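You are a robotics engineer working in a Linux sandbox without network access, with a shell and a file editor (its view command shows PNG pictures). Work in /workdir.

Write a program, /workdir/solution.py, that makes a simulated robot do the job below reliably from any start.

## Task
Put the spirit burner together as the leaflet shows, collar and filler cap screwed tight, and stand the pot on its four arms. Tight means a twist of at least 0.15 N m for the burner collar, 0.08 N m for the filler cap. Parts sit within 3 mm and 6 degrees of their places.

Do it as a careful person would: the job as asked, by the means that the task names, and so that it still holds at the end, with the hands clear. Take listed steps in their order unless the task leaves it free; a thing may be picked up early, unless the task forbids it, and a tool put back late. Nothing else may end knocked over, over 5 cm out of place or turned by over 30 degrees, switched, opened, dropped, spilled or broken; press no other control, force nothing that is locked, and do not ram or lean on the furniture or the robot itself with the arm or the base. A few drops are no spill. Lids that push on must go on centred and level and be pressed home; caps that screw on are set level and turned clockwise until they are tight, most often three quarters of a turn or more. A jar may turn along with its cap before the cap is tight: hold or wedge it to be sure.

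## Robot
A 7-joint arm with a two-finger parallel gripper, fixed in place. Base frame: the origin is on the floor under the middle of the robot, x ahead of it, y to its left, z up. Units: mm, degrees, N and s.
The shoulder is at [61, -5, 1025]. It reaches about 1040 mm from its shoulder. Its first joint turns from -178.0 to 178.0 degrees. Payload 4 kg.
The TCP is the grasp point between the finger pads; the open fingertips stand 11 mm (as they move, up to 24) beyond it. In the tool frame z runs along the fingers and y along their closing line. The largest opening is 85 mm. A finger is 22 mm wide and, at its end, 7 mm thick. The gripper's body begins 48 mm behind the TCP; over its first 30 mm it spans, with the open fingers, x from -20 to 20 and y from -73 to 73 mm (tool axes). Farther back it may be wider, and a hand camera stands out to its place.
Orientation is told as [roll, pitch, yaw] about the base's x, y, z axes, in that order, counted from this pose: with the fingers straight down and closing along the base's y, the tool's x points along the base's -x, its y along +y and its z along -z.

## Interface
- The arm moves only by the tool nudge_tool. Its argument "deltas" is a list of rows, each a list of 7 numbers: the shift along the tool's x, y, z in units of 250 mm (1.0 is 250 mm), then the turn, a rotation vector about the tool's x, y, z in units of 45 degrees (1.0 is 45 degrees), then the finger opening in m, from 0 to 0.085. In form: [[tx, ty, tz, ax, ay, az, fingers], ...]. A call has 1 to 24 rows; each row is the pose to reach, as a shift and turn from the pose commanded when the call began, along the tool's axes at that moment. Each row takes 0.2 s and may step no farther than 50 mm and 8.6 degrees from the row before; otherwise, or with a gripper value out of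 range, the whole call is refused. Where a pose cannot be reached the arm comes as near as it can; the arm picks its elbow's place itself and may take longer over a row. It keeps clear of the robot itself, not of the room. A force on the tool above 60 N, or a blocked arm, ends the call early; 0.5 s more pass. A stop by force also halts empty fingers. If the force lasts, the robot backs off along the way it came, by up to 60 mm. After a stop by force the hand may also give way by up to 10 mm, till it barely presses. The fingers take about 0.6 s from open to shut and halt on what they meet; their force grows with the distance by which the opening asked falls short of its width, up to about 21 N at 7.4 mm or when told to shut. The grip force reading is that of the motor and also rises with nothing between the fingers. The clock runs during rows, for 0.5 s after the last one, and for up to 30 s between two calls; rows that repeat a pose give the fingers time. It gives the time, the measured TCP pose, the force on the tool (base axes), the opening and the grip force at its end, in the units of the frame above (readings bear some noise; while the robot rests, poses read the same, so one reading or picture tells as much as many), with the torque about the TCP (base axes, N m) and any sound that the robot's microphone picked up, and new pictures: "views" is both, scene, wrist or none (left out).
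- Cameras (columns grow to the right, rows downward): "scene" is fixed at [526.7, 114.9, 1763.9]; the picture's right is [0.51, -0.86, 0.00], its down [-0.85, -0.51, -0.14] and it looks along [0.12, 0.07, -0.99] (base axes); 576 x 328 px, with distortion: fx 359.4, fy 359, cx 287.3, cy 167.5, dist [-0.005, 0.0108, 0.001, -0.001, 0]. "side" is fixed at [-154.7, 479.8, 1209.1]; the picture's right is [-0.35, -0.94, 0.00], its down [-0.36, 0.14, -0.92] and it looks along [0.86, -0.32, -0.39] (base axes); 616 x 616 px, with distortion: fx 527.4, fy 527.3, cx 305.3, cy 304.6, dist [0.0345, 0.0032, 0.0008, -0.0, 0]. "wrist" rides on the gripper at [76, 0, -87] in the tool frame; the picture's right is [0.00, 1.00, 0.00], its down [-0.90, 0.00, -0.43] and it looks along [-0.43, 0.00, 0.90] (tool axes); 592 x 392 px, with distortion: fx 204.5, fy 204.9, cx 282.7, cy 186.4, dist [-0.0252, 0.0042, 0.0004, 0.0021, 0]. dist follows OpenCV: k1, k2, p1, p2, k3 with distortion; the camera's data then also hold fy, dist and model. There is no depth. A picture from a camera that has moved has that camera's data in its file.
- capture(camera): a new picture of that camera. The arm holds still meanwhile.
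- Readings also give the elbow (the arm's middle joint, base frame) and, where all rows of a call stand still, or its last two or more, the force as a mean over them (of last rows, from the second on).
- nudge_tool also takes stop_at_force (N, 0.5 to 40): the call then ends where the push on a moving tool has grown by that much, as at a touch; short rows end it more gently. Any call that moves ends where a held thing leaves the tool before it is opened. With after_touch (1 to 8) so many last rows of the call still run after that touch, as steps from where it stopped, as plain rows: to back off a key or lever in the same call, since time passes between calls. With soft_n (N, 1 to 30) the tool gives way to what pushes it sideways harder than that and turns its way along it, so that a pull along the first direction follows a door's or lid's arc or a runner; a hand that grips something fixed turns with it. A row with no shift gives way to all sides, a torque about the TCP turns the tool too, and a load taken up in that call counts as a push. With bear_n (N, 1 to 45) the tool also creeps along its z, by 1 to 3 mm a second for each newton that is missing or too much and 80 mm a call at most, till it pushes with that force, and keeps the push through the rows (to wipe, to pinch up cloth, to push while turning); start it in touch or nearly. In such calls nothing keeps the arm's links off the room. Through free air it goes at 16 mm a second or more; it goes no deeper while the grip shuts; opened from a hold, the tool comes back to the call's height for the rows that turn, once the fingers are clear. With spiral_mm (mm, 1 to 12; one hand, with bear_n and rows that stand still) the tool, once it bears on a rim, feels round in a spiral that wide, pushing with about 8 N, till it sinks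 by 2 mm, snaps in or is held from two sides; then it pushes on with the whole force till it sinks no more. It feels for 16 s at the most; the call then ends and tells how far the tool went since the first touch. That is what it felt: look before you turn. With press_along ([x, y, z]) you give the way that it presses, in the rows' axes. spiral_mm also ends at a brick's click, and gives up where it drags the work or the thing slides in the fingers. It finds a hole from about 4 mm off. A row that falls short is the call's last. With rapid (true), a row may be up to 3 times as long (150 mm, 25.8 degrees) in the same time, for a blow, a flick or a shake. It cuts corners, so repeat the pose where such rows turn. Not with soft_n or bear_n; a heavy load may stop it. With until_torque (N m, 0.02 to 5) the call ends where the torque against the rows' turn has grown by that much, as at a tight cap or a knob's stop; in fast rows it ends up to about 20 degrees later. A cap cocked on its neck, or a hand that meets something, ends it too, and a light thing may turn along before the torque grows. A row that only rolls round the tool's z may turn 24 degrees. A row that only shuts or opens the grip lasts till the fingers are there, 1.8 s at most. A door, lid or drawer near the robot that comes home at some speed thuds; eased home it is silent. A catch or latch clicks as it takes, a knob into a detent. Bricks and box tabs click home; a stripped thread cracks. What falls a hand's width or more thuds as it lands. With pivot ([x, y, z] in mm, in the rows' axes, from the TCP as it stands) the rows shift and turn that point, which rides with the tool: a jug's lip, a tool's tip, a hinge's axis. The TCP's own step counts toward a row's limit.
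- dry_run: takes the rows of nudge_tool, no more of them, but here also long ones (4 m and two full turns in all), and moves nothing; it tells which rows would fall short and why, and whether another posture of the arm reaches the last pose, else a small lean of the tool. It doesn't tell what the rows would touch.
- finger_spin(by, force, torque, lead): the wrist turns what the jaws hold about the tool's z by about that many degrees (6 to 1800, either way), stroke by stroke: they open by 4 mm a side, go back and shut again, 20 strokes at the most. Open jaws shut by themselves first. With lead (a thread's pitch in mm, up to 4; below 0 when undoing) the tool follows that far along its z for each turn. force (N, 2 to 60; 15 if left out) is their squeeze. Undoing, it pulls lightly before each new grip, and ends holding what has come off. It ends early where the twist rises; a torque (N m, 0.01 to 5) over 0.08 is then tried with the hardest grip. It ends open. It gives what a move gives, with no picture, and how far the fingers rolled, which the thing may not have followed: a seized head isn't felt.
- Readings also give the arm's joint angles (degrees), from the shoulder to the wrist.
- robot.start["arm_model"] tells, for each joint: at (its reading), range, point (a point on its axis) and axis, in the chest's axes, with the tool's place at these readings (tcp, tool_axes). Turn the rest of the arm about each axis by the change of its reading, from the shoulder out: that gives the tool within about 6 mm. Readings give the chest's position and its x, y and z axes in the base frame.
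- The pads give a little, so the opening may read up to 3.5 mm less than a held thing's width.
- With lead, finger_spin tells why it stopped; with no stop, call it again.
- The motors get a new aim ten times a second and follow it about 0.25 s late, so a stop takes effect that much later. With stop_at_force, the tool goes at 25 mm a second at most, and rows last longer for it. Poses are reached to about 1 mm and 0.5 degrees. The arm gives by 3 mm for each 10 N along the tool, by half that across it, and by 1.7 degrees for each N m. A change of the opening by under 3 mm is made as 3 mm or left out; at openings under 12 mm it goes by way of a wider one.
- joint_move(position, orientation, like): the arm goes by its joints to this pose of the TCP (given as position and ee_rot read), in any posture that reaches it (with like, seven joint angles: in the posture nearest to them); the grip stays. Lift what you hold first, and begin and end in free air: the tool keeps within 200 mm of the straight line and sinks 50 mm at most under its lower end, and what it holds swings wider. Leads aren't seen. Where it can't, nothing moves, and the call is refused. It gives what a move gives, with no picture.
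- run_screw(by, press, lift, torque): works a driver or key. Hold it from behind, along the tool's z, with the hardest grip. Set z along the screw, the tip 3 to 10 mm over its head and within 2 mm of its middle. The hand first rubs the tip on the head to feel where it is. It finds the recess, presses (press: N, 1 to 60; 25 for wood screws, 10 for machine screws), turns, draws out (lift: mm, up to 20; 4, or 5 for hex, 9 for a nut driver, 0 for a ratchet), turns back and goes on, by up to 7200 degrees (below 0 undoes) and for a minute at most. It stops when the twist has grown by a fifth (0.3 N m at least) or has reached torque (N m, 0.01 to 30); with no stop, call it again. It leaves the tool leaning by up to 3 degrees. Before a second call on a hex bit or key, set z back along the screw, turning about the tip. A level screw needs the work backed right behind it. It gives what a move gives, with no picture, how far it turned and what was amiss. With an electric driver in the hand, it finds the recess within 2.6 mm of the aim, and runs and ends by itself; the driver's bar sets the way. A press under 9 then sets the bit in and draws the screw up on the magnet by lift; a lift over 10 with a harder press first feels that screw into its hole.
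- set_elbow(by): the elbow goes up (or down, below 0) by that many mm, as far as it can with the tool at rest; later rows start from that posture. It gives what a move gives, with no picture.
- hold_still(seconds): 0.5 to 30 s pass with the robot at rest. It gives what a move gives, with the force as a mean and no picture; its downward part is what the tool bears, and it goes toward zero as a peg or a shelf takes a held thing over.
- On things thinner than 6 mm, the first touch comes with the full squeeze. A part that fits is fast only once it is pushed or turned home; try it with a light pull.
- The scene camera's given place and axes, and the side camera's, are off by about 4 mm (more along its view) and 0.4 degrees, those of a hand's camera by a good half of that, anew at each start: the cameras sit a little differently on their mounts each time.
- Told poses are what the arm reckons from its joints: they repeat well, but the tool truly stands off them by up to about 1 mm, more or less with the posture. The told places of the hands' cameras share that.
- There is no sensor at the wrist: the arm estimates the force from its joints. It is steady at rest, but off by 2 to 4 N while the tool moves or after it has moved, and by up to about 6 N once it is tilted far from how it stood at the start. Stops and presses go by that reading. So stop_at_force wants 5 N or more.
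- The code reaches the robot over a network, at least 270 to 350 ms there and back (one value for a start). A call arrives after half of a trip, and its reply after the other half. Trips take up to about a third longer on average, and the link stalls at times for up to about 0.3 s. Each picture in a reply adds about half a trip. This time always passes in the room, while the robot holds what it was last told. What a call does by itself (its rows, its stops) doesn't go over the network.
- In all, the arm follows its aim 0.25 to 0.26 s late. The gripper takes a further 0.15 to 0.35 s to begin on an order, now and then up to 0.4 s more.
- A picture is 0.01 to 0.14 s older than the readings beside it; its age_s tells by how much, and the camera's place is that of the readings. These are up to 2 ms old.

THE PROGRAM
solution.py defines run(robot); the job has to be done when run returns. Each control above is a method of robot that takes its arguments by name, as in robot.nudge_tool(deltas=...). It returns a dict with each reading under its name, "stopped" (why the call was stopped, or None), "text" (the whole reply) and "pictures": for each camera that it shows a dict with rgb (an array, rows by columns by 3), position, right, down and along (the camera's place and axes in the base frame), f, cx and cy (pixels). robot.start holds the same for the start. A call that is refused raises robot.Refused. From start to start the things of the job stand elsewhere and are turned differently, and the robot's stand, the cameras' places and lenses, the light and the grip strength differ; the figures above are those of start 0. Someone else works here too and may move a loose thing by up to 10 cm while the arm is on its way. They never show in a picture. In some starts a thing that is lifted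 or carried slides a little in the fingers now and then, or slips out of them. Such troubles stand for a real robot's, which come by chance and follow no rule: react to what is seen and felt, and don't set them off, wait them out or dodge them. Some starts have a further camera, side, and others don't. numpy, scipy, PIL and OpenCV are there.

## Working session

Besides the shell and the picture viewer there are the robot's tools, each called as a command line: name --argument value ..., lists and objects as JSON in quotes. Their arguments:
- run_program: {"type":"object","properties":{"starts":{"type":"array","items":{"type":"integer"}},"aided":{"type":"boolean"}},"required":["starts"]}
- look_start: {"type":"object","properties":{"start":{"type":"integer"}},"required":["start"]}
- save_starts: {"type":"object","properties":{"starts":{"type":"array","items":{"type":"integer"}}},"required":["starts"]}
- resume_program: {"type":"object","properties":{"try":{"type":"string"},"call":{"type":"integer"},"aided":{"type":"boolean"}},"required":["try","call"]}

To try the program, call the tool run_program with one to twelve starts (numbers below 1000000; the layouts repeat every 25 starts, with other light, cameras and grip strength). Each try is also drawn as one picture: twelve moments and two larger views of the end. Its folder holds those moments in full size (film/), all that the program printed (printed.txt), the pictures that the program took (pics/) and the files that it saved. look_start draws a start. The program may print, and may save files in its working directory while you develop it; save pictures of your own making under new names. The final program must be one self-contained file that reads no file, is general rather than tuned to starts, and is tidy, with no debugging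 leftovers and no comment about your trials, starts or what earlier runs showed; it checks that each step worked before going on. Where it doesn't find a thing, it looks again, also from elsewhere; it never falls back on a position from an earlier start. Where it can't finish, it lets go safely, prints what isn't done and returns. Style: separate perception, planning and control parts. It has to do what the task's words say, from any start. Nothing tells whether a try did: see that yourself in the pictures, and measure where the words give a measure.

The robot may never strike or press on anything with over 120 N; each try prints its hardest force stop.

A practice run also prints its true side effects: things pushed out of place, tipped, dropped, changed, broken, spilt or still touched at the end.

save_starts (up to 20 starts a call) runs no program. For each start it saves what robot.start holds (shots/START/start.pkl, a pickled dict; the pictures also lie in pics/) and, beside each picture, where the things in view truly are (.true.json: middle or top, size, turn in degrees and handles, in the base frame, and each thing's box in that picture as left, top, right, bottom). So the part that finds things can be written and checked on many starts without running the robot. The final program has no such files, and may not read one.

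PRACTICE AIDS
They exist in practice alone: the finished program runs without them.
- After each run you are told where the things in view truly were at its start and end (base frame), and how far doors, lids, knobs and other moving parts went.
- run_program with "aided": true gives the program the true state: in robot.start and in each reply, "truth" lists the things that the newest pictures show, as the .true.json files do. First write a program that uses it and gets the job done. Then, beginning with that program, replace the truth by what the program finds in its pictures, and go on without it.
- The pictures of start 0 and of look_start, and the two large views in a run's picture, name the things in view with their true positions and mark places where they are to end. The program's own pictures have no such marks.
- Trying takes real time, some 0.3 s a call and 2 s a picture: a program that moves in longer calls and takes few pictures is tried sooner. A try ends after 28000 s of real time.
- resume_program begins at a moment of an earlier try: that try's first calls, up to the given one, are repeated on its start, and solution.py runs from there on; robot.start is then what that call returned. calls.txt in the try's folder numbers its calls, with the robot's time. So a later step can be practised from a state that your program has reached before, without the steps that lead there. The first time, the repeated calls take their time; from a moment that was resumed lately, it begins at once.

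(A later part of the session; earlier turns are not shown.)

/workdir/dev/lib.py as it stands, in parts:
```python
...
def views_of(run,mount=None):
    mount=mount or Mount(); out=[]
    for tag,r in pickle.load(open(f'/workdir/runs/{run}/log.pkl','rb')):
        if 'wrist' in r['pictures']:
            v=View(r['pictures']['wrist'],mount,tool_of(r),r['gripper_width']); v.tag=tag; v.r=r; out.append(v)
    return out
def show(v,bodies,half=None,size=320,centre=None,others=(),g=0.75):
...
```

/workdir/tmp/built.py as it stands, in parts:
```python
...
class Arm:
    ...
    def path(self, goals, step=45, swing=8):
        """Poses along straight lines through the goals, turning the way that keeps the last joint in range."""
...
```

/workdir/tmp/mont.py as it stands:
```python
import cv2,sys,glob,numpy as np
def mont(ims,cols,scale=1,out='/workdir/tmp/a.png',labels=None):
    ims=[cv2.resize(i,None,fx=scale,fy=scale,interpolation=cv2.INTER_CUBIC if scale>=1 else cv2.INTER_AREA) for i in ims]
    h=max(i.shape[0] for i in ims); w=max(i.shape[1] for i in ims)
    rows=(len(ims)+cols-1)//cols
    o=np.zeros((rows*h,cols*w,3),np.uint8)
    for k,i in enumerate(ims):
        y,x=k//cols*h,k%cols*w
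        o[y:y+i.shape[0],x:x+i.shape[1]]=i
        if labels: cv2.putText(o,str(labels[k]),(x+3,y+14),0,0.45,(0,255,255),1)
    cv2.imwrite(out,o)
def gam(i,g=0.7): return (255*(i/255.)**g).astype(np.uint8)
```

View /workdir/tmp/a.png

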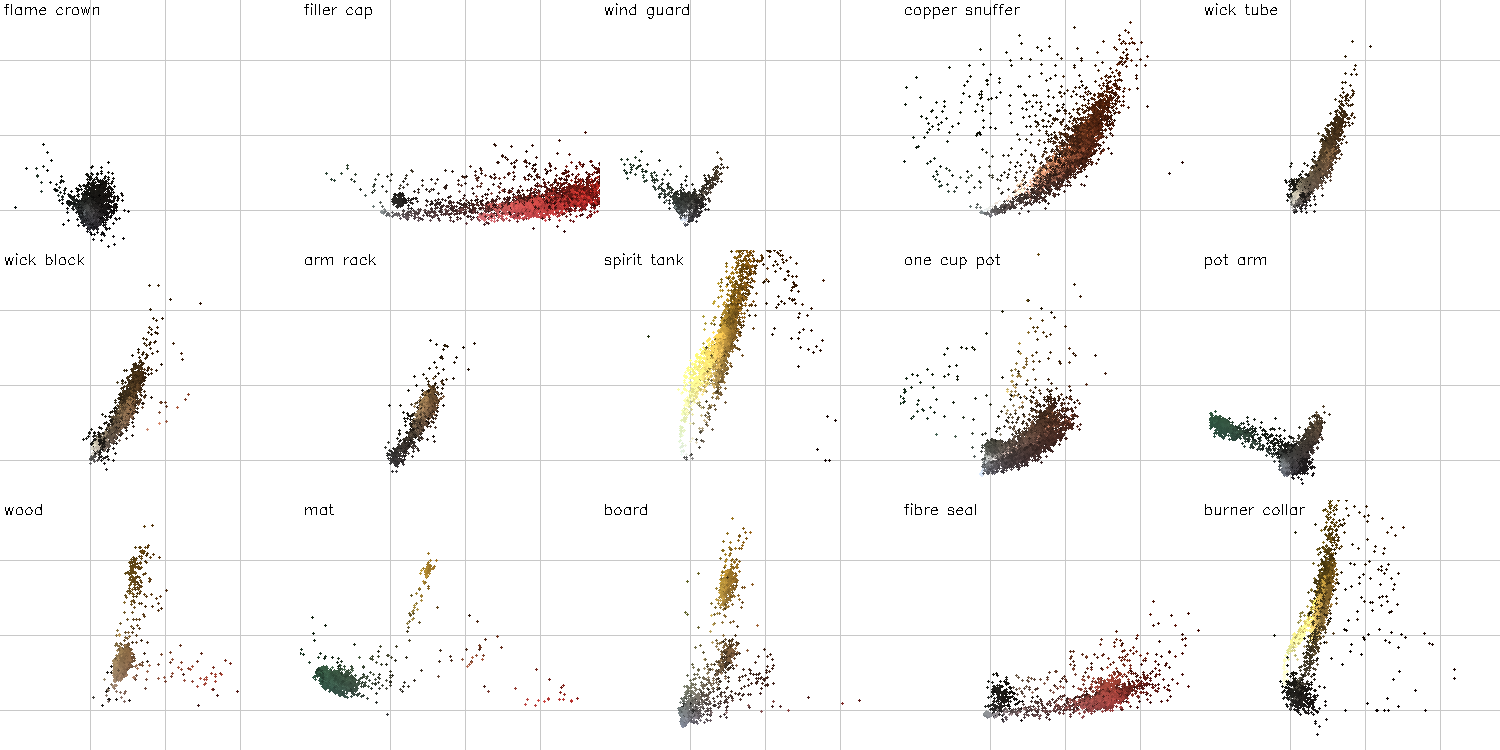

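View /workdir/tmp/b.png

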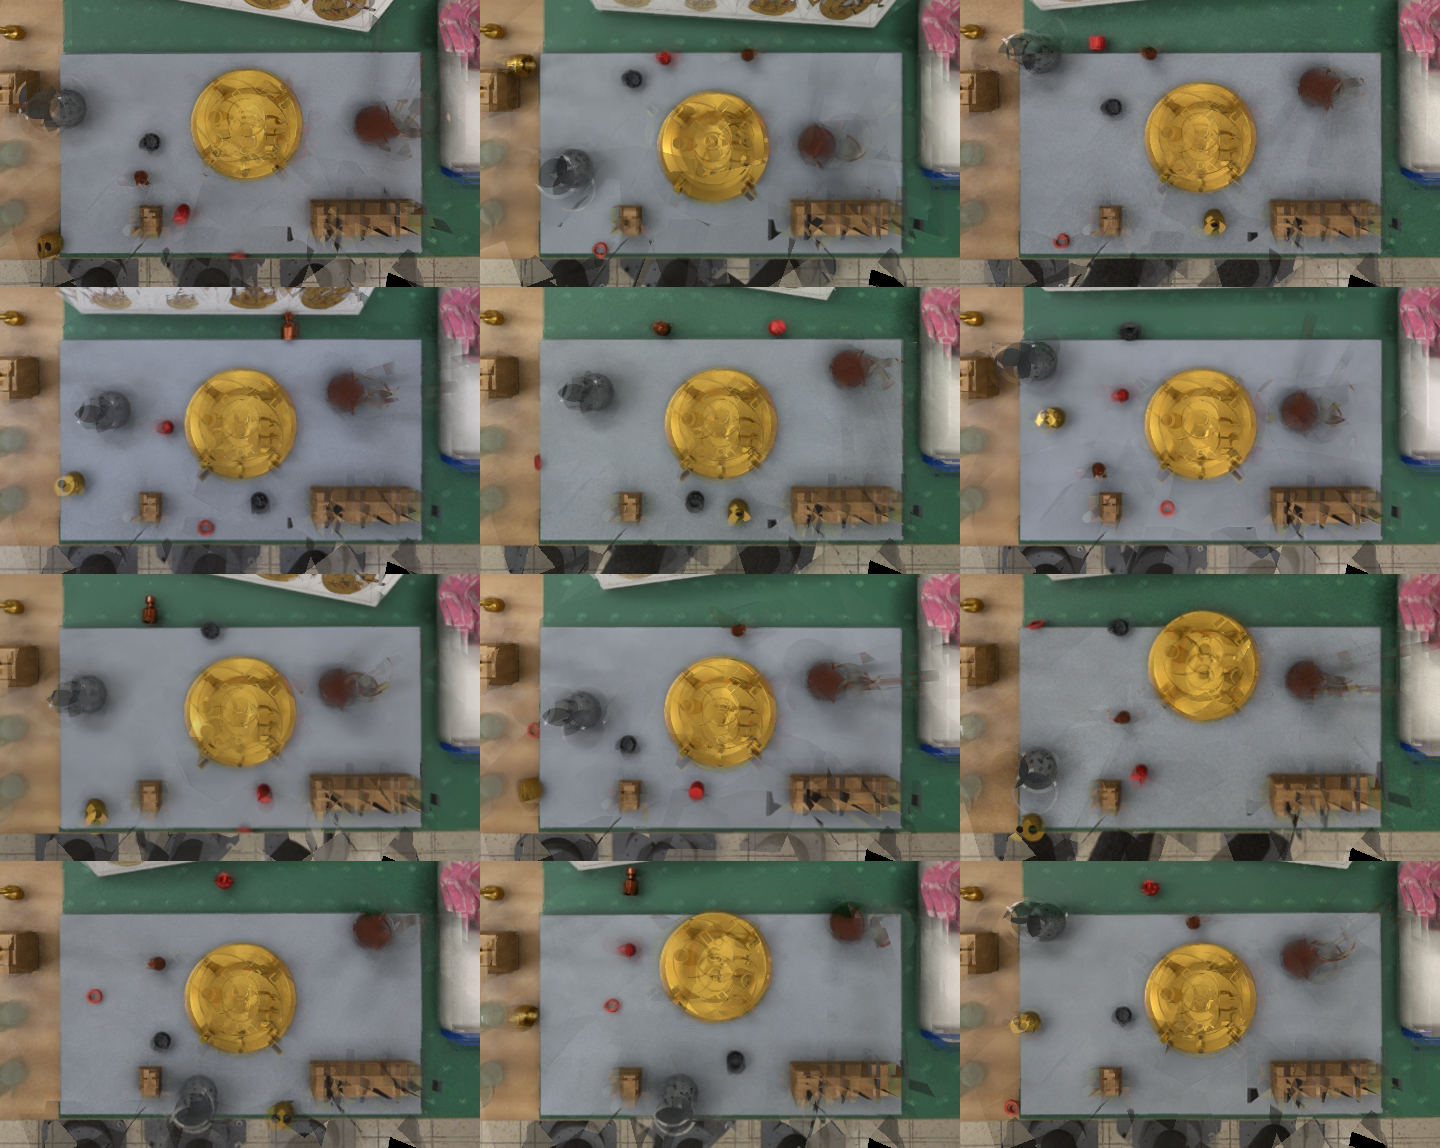

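```bash
cd /workdir; cat > tmp/t4.py <<'E'
import sys; sys.path.insert(0,'/workdir/dev')
from lib import *
ims=[]
for run,names in(('007_start2',['flame crown']),('007_start24',['flame crown']),('007_start5',['filler cap','burner collar']),('007_start13',['burner collar','copper snuffer'])):
    L=views_of(run); T={t['name']:t for v in L for t in v.r['truth']}
    for n in names:
        for v in [v for v in L if v.tag==n]:
            ims.append(show(v,[],27,250,np.array(T[n]['centre']),g=.6))
mont(ims,6)
E
python3 tmp/t4.py
```

```text
(no output)
```

View /workdir/tmp/a.png

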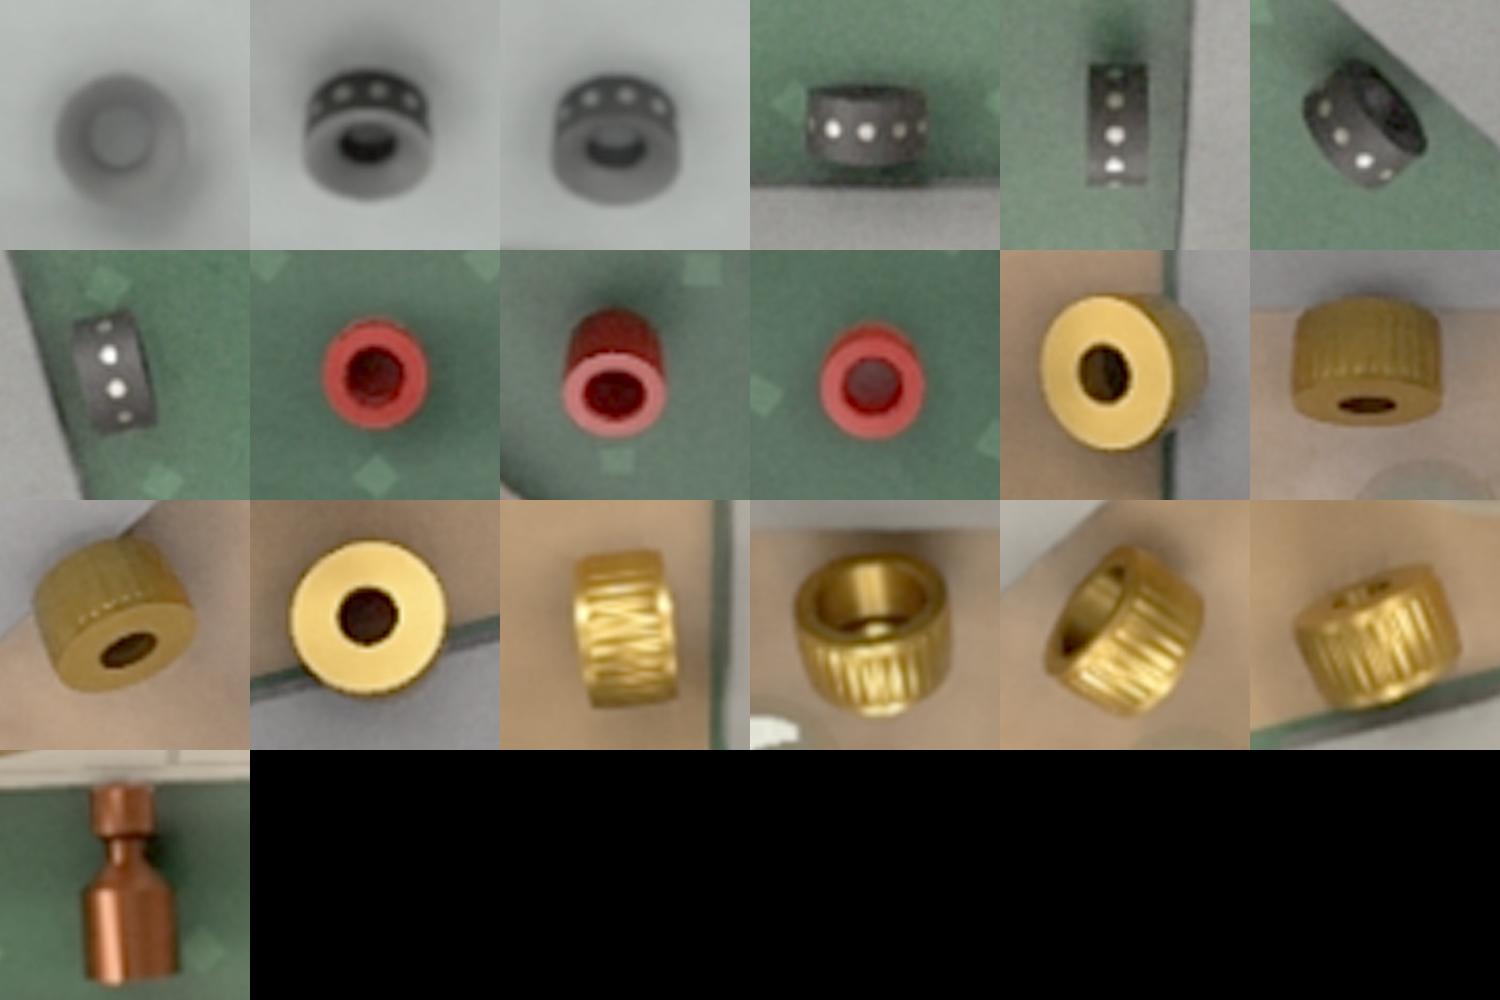

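```bash
cd /workdir && ls -la . src dev tmp | head -120
```

```text
.:
total 72
drwxr-xr-x 10 agent agent  4096 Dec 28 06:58 .
drwxr-xr-x 22 root  root   4096 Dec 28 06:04 ..
drwxr-xr-x  2 agent agent  4096 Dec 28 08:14 __pycache__
drwxr-xr-x  2 agent agent  4096 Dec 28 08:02 dev
drwxr-xr-x  2 agent agent  4096 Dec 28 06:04 pics
drwxr-xr-x 30 agent agent  4096 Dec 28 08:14 runs
drwxr-xr-x 34 agent agent  4096 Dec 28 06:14 shots
-rw-r--r--  1 agent agent 28594 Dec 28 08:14 solution.py
drwxr-xr-x  2 agent agent  4096 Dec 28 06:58 src
drwxr-xr-x  3 agent agent  4096 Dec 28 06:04 start0
drwxr-xr-x  2 agent agent  4096 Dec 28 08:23 tmp

dev:
total 108
drwxr-xr-x  2 agent agent 4096 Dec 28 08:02 .
drwxr-xr-x 10 agent agent 4096 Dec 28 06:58 ..
-rwxr-xr-x  1 agent agent  103 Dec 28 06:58 build.sh
-rw-r--r--  1 agent agent 1185 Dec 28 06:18 e1.py
-rw-r--r--  1 agent agent 1161 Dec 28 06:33 e2.py
-rw-r--r--  1 agent agent  971 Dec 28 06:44 e3.py
-rw-r--r--  1 agent agent  886 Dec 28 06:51 e4.py
-rw-r--r--  1 agent agent 5158 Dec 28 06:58 e5.py
-rw-r--r--  1 agent agent  477 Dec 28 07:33 e6.py
-rw-r--r--  1 agent agent  711 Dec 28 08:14 e7.py
-rw-r--r--  1 agent agent 5777 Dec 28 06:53 fit0.py
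-rw-r--r--  1 agent agent 1938 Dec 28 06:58 hooks.py
-rwxr-xr-x  1 agent agent  322 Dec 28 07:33 lg.sh
-rwxr-xr-x  1 agent agent  326 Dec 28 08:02 lg2.sh
-rw-r--r--  1 agent agent 1300 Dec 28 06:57 lib.py
-rw-r--r--  1 agent agent  697 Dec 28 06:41 m2.py
-rw-r--r--  1 agent agent  549 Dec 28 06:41 m3.py
-rw-r--r--  1 agent agent 2084 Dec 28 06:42 m4.py
-rw-r--r--  1 agent agent 1787 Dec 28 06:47 m5.py
-rw-r--r--  1 agent agent 2047 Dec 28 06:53 m6.py
-rw-r--r--  1 agent agent 4304 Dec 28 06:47 meas.py
-rw-r--r--  1 agent agent 2966 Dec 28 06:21 x0.py
-rw-r--r--  1 agent agent 4149 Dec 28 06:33 x1.py

src:
total 40
drwxr-xr-x  2 agent agent 4096 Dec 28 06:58 .
drwxr-xr-x 10 agent agent 4096 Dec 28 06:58 ..
-rw-r--r--  1 agent agent 9723 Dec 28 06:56 1_geometry.py
-rw-r--r--  1 agent agent 3824 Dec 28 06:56 2_catalogue.py
-rw-r--r--  1 agent agent 7892 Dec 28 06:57 3_views.py
-rw-r--r--  1 agent agent 4506 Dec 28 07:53 7_control.py

tmp:
total 12288
drwxr-xr-x  2 agent agent    4096 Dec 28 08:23 .
drwxr-xr-x 10 agent agent    4096 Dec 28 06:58 ..
-rw-r--r--  1 agent agent 1081519 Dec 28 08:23 a.png
-rw-r--r--  1 agent agent     597 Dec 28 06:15 all.py
-rw-r--r--  1 agent agent 2459556 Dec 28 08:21 b.png
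-rw-r--r--  1 agent agent   25945 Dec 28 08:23 built.py
-rw-r--r--  1 agent agent   10315 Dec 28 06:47 cal8.pkl
-rw-r--r--  1 agent agent    1083 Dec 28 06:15 cam.py
-rw-r--r--  1 agent agent     709 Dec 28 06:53 g.py
-rw-r--r--  1 agent agent     648 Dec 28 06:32 lg.py
-rw-r--r--  1 agent agent     631 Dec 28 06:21 mont.py
-rw-r--r--  1 agent agent 3919084 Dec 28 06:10 scenes.png
-rw-r--r--  1 agent agent 5024115 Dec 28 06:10 sides.png
-rw-r--r--  1 agent agent     987 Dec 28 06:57 t1.py
-rw-r--r--  1 agent agent     419 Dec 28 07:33 t2.py
-rw-r--r--  1 agent agent    3006 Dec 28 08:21 t3.py
-rw-r--r--  1 agent agent     469 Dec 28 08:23 t4.py
-rw-r--r--  1 agent agent    1179 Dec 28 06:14 tab.py
```

```bash
cd /workdir && cat src/1_geometry.py src/2_catalogue.py
```

```text
"""Puts the spirit burner together and stands the pot on it.

Parts: geometry, catalogue (what the things look like), perception, planning, control and the job.
Units are mm, degrees, N and N m; places are in the robot's base frame unless said otherwise.
"""
import functools
import itertools
from dataclasses import dataclass, field

import cv2
import numpy as np
from scipy.spatial.transform import Rotation

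# ======================================================================================
# Geometry
# ======================================================================================

X, Y, Z = np.eye(3)


def turn(vector):
    """The rotation matrix of a rotation vector."""
    return cv2.Rodrigues(np.radians(np.asarray(vector, float)))[0]


def turn_vector(matrix):
    return Rotation.from_matrix(matrix).as_rotvec(degrees=True)


def turn_between(a, b):
    """The rotation vector of the shortest turn from direction a to direction b."""
    axis = np.cross(a, b)
    if norm(axis) < 1e-9:
        return np.zeros(3) if a @ b > 0 else 180 * unit(np.cross(a, X if abs(a[0]) < 0.9 else Y))
    return unit(axis) * angle_between(a, b)


def angle_between(a, b):
    return np.degrees(np.arctan2(norm(np.cross(a, b)), a @ b))


def norm(vectors):
    return np.linalg.norm(vectors, axis=-1)


def unit(vectors):
    return vectors / np.maximum(norm(vectors), 1e-12)[..., None]


def wrap(angle):
    return (angle + 180) % 360 - 180


def bearing(vector):
    return np.degrees(np.arctan2(vector[1], vector[0]))


def direction(angle):
    return np.array([np.cos(np.radians(angle)), np.sin(np.radians(angle)), 0])


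def at_height(point, z):
    return np.array([point[0], point[1], z], float)


class Pose:
    """A rigid placement: position p and rotation matrix R."""

    def __init__(self, p=(0, 0, 0), R=np.eye(3)):
        self.p = np.array(p, float)
        self.R = R

    def __matmul__(self, other):
        return Pose(self.p + self.R @ other.p, self.R @ other.R)

    def inverse(self):
        return Pose(-self.p @ self.R, self.R.T)

    def shifted(self, shift):
        return Pose(self.p + shift, self.R)

    def turned(self, vector, centre):
        matrix = turn(vector)
        return Pose(centre + matrix @ (self.p - centre), matrix @ self.R)

    def to_outer(self, points):
        return np.asarray(points) @ self.R.T + self.p

    def to_inner(self, points):
        return (np.asarray(points) - self.p) @ self.R

    @property
    def axis(self):
        return self.R[:, 2]

    @property
    def yaw(self):
        return bearing(self.R[:, 0])

    @property
    def tilt(self):
        return angle_between(self.axis, Z)


def upright(p, yaw=0):
    return Pose(p, turn(Z * yaw))


def along(start, end, spacing):
    """Evenly spread points between two ends."""
    count = int(np.clip(norm(end - start) / spacing, 2, 60))
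    return start + (np.arange(count)[:, None] + 0.5) / count * (end - start)


class Lathe:
    """A turned solid. The (radius, height) profile runs up its outside and down its bore."""

    def __init__(self, profile, smooth=(), pose=Pose()):
        self.pose = pose
        profile = np.array(profile, float)
        walls = np.c_[profile[:-1], profile[1:]]
        level = walls[:, 1] == walls[:, 3]
        self.flats, self.walls = walls[level], walls[~level]
        self.outer_walls = self.walls[self.walls[:, 3] > self.walls[:, 1]]
        points, tangents, corners = [], [], []
        for index, (r, z) in enumerate(profile):
            angles = np.linspace(0, 2 * np.pi, int(np.clip(3 * r, 24, 140)), endpoint=False)
            circle = np.c_[np.cos(angles), np.sin(angles), 0 * angles]
            corners.append(circle * r + Z * z)
            if r > 0 and index not in smooth:
                points.append(corners[-1])
                tangents.append(np.cross(Z, circle))
        self.rims = np.vstack(points), np.vstack(tangents)
        self.corners = np.vstack(corners)

    def edges(self, eye):
        """Points and tangents of the rims, and of the outline as seen from the eye."""
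        points, tangents = [self.rims[0]], [self.rims[1]]
        for r0, z0, r1, z1 in self.outer_walls:
            cosine = (r0 + (r1 - r0) / (z1 - z0) * (eye[2] - z0)) / max(norm(eye[:2]), 1e-6)
            if z1 - z0 > 2.5 and abs(cosine) < 1:
                for side in (-1, 1):
                    out = direction(bearing(eye) + side * np.degrees(np.arccos(cosine)))
                    start, end = out * r0 + Z * z0, out * r1 + Z * z1
                    points.append(along(start, end, 1.5))
                    tangents.append(np.tile(unit(end - start), (len(points[-1]), 1)))
        return np.vstack(points), np.vstack(tangents)

    def depth(self, eye, rays):
        """How far each ray runs before it meets the solid."""
        dx, dy, dz = rays.T[:, :, None]
        with np.errstate(all="ignore"):
            r0, z0, r1, _ = self.flats.T
            t = (z0 - eye[2]) / dz
            r = np.hypot(eye[0] + t * dx, eye[1] + t * dy)
            hits = [np.where(((r - r0) * (r - r1) <= 0) & (t > 0), t, np.inf)]
            r0, z0, r1, z1 = self.walls.T
            slope = (r1 - r0) / (z1 - z0)
            radius = r0 + slope * (eye[2] - z0)
            a = dx ** 2 + dy ** 2 - (slope * dz) ** 2
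            b = eye[0] * dx + eye[1] * dy - radius * slope * dz
            root = np.sqrt(b * b - a * (eye[:2] @ eye[:2] - radius ** 2) - 1e-4)
            for t in ((-b - root) / a, (-b + root) / a):
                z = eye[2] + t * dz
                hits.append(np.where(((z - z0) * (z - z1) <= 0) & (t > 0), t, np.inf))
        return np.hstack(hits).min(1)

    def distance(self, points):
        """Signed distance to the solid, its bore counting as filled."""
        r, z = norm(points[:, :2])[:, None], points[:, 2:]
        r0, z0, r1, z1 = self.outer_walls.T
        out = r - r0 - (r1 - r0) * np.clip((z - z0) / (z1 - z0), 0, 1)
        beyond = np.maximum(z0 - z, z - z1)
        return np.where((out > 0) & (beyond > 0), np.hypot(out, beyond), np.maximum(out, beyond)).min(1)


class Prism:
    """A convex (x, z) outline drawn out along y. One that is not solid is a mere drawing."""

    def __init__(self, outline, half_width, pose=Pose(), solid=True):
        self.pose, self.solid = pose, solid
        outline = cv2.convexHull(np.array(outline, np.float32))[:, 0].astype(float)
        ring = np.insert(outline, 1, 0, axis=1)
        sides = np.roll(ring, -1, 0) - ring
        normals = unit(np.cross(Y, sides))
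        self.normals = np.vstack([normals, Y, -Y])
        self.offsets = np.r_[(normals * ring).sum(1), half_width, half_width]
        half = Y * half_width
        self.corners = np.vstack([ring - half, ring + half])
        self.lines = [line for a, b in zip(ring, ring + sides)
                      for line in ((a - half, b - half), (a + half, b + half), (a - half, a + half))]

    def rims(self):
        points = [along(start, end, 2) for start, end in self.lines]
        return np.vstack(points), np.vstack([np.tile(unit(p[1] - p[0]), (len(p), 1)) for p in points])

    def edges(self, eye):
        return self.rims

    def depth(self, eye, rays):
        slopes = rays @ self.normals.T
        with np.errstate(all="ignore"):
            t = (self.offsets - 0.02 - self.normals @ eye) / slopes
        enter = np.where(slopes < 0, t, -np.inf).max(1)
        leave = np.where(slopes >= 0, t, np.inf).min(1)
        return np.where(self.solid & (enter < leave) & (enter > 0), enter, np.inf)

    def distance(self, points):
        return (points @ self.normals.T - self.offsets).max(1)


def block(x0, x1, half_width, z0, z1, pose=Pose(), solid=True):
    return Prism([(x0, z0), (x1, z0), (x1, z1), (x0, z1)], half_width, pose, solid)


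class Shape:
    """Some solids that together make one thing."""

    def __init__(self, *solids):
        self.solids = solids
        self.corners = np.vstack([s.pose.to_outer(s.corners) for s in solids])
        self.middle = (self.corners.min(0) + self.corners.max(0)) / 2
        self.radius = norm(self.corners - self.middle).max()

    def edges(self, eye):
        found = [(s.pose, *s.edges(s.pose.to_inner(eye))) for s in self.solids]
        return (np.vstack([pose.to_outer(points) for pose, points, _ in found]),
                np.vstack([tangents @ pose.R.T for pose, _, tangents in found]))

    def depth(self, eye, rays):
        return np.min([s.depth(s.pose.to_inner(eye), rays @ s.pose.R) for s in self.solids], axis=0)

    def distance(self, points):
        return np.min([s.distance(s.pose.to_inner(points)) for s in self.solids], axis=0)


@dataclass(eq=False)
class Body:
    """A shape at a pose."""
    shape: Shape
    pose: Pose

    @property
    def middle(self):
        return self.pose.to_outer(self.shape.middle)

    @property
    def corners(self):
        return self.pose.to_outer(self.shape.corners)

    def hides(self, eye, points):
        """Which of the points lie behind this body as seen from the eye."""
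        eye, points = self.pose.to_inner(eye), self.pose.to_inner(points)
        lengths, rays = norm(points - eye), unit(points - eye)
        hidden = norm(np.cross(rays, self.shape.middle - eye)) < self.shape.radius
        if hidden.any():
            hidden[hidden] = self.shape.depth(eye, rays[hidden]) < lengths[hidden] - 0.4
        return hidden

    def gap(self, points, limit):
        """The least distance from the points to this body, up to a limit."""
        near = points[norm(points - self.middle) < self.shape.radius + limit]
        return min(limit, self.shape.distance(self.pose.to_inner(near)).min()) if len(near) else limit


# ======================================================================================
# Catalogue: the things of the job and the robot's hand. Each thing's origin is at its foot.
# ======================================================================================

PEG = np.array([44.0, 0, 0])
FILLER = np.array([0, -44.0, 0])
SOCKET_BEARINGS = (45, 135, 225, 315)
SOCKET_RADIUS = 67.45
BOARD_HALF = np.array([270.0, 150.0])
BOARD_THICKNESS = 12.0
RACK_SLOTS = [upright((x, 0, 3), 90) for x in (-57, -19, 19, 57)]

TANK = Shape(
    Lathe([(82.3, 0), (82.3, 7), (55.1, 2), (55.1, 32), (26.2, 32), (24, 36.6), (10, 36.6), (10, 48),
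           (7.5, 48), (7.5, 10), (0, 10)], smooth=(0, 9)),
    Lathe([(6, 32), (6, 43.5), (3.4, 43.5), (0, 43.5)], pose=Pose(FILLER)),
    Lathe([(6.6, 32), (6.6, 41), (5.1, 46), (0, 46)], smooth=(1,), pose=Pose(PEG)),
    *[block(57.7, 77, 5.4, 2, 36, upright((0, 0, 0), b)) for b in SOCKET_BEARINGS],
    *[block(59.7, 75.2, 3.6, 10, 36, upright((0, 0, 0), b), solid=False) for b in SOCKET_BEARINGS])
WICK = Shape(Lathe([(0, 0), (6, 0), (6, 42), (5.3, 42), (5.3, 49), (4.3, 50), (0, 50)], smooth=(4,)))
SEAL = Shape(Lathe([(6.5, 0), (10.5, 0), (10.5, 4), (6.5, 4), (6.5, 0)], smooth=(4,)))
COLLAR = Shape(Lathe([(11, 0), (15.8, 0), (15.8, 18), (6.4, 18), (6.4, 14), (11, 14), (11, 0)], smooth=(5, 6)))
CROWN = Shape(Lathe([(6.4, 0), (13.3, 0), (13.3, 13), (6.4, 9), (6.4, 0)], smooth=(4,)))
CAP = Shape(Lathe([(6.5, 0), (10.5, 0), (10.5, 19.6), (0, 19.6)]))
GUARD = Shape(Lathe([(26.5, 0), (29.2, 0), (29.2, 38), (26.5, 38), (26.5, 0)], smooth=(4,)))
SNUFFER = Shape(Lathe([(8.5, 0), (10.2, 0), (10.2, 18), (3.5, 27), (3.5, 30), (6.6, 30), (6.6, 38), (5.5, 40),
                       (0, 40)], smooth=(3, 4, 6)))
POT_ARM = Shape(block(-6, 6, 2, 0, 64.5), Prism([(-6, 64.5), (6, 64.5), (46, 70), (46, 76), (-6, 76)], 2))
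POT = Shape(
    Lathe([(0, 0), (30, 0), (29.8, 15), (23.8, 49), (27.5, 66), (26, 66), (22.8, 49), (29, 2), (0, 2)],
          smooth=(2, 3, 6, 7)),
    Lathe([(2.3, 0), (2.3, 21), (5.8, 21), (5.8, 84), (0, 84)], smooth=(0,), pose=Pose((24, 0, 50), turn(Y * 73.5))))
WICK_BLOCK = Shape(block(-18, 18, 18, 0, 20))
RACK = Shape(block(-72, 72, 22, 0, 25))
BOARD = Shape(block(-BOARD_HALF[0], BOARD_HALF[0], BOARD_HALF[1], -BOARD_THICKNESS, 0))

FULL_OPENING = 85.0
PAD_HALF_WIDTH = 11.2
PAD_LENGTH = 38.0
WRIST_LENGTH = 309.5
SHOULDER = np.array([60.0, 0, 1025])
CAMERA_MOUNT = Pose((75.7, 0, -87), turn(Y * -25.53) @ turn(Z * 90))
FINGER_FRAMES = [upright((0, 0, 0), side) for side in (90, -90)]
HAND_BODY = (
    block(-30, 30, 42, -100, -64), block(35, 80, 46, -172, -143), block(-55, -30, 17, -127, -88),
    Prism([(66, -88), (88, -78), (98, -103), (76, -115), (35, -128), (35, -118)], 14),
    Lathe([(0, -355), (46, -355), (46, -200), (38, -150), (38, -95), (0, -95)]))


def tip_reach(opening):
    """How far the fingertips stand beyond the TCP."""
    return np.interp(opening, (0, 12, 21, 32, 45, 60, 72, 85), (24, 24, 23.8, 23.1, 21.5, 18.6, 15.3, 10.5))


def pads(opening):
    tip, slack = tip_reach(opening), min(1, opening / 65)
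    return [block(opening / 2 + slack, opening / 2 + 7.2, PAD_HALF_WIDTH, tip - PAD_LENGTH, tip, frame)
            for frame in FINGER_FRAMES]


@functools.lru_cache(maxsize=None)
def fingers(opening):
    """The pads and the links that carry them."""
    tip, y = tip_reach(opening), opening / 2
    links = [([(y + 7, tip - 4), (y + 12, tip - 7), (y + 14, tip - 36), (y + 7, tip - 38)], 8),
             ([(y + 2, tip - 39), (y + 14, tip - 32), (y + 32, tip - 46), (69, -66), (69, -96), (y + 2, tip - 50)], 14),
             ([(y + 2, tip - 40), (y + 12, tip - 37), (y + 15, tip - 46), (19, -82), (6, -74)], 20)]
    return Shape(*pads(opening), *[Prism(*link, frame) for link in links for frame in FINGER_FRAMES])
```

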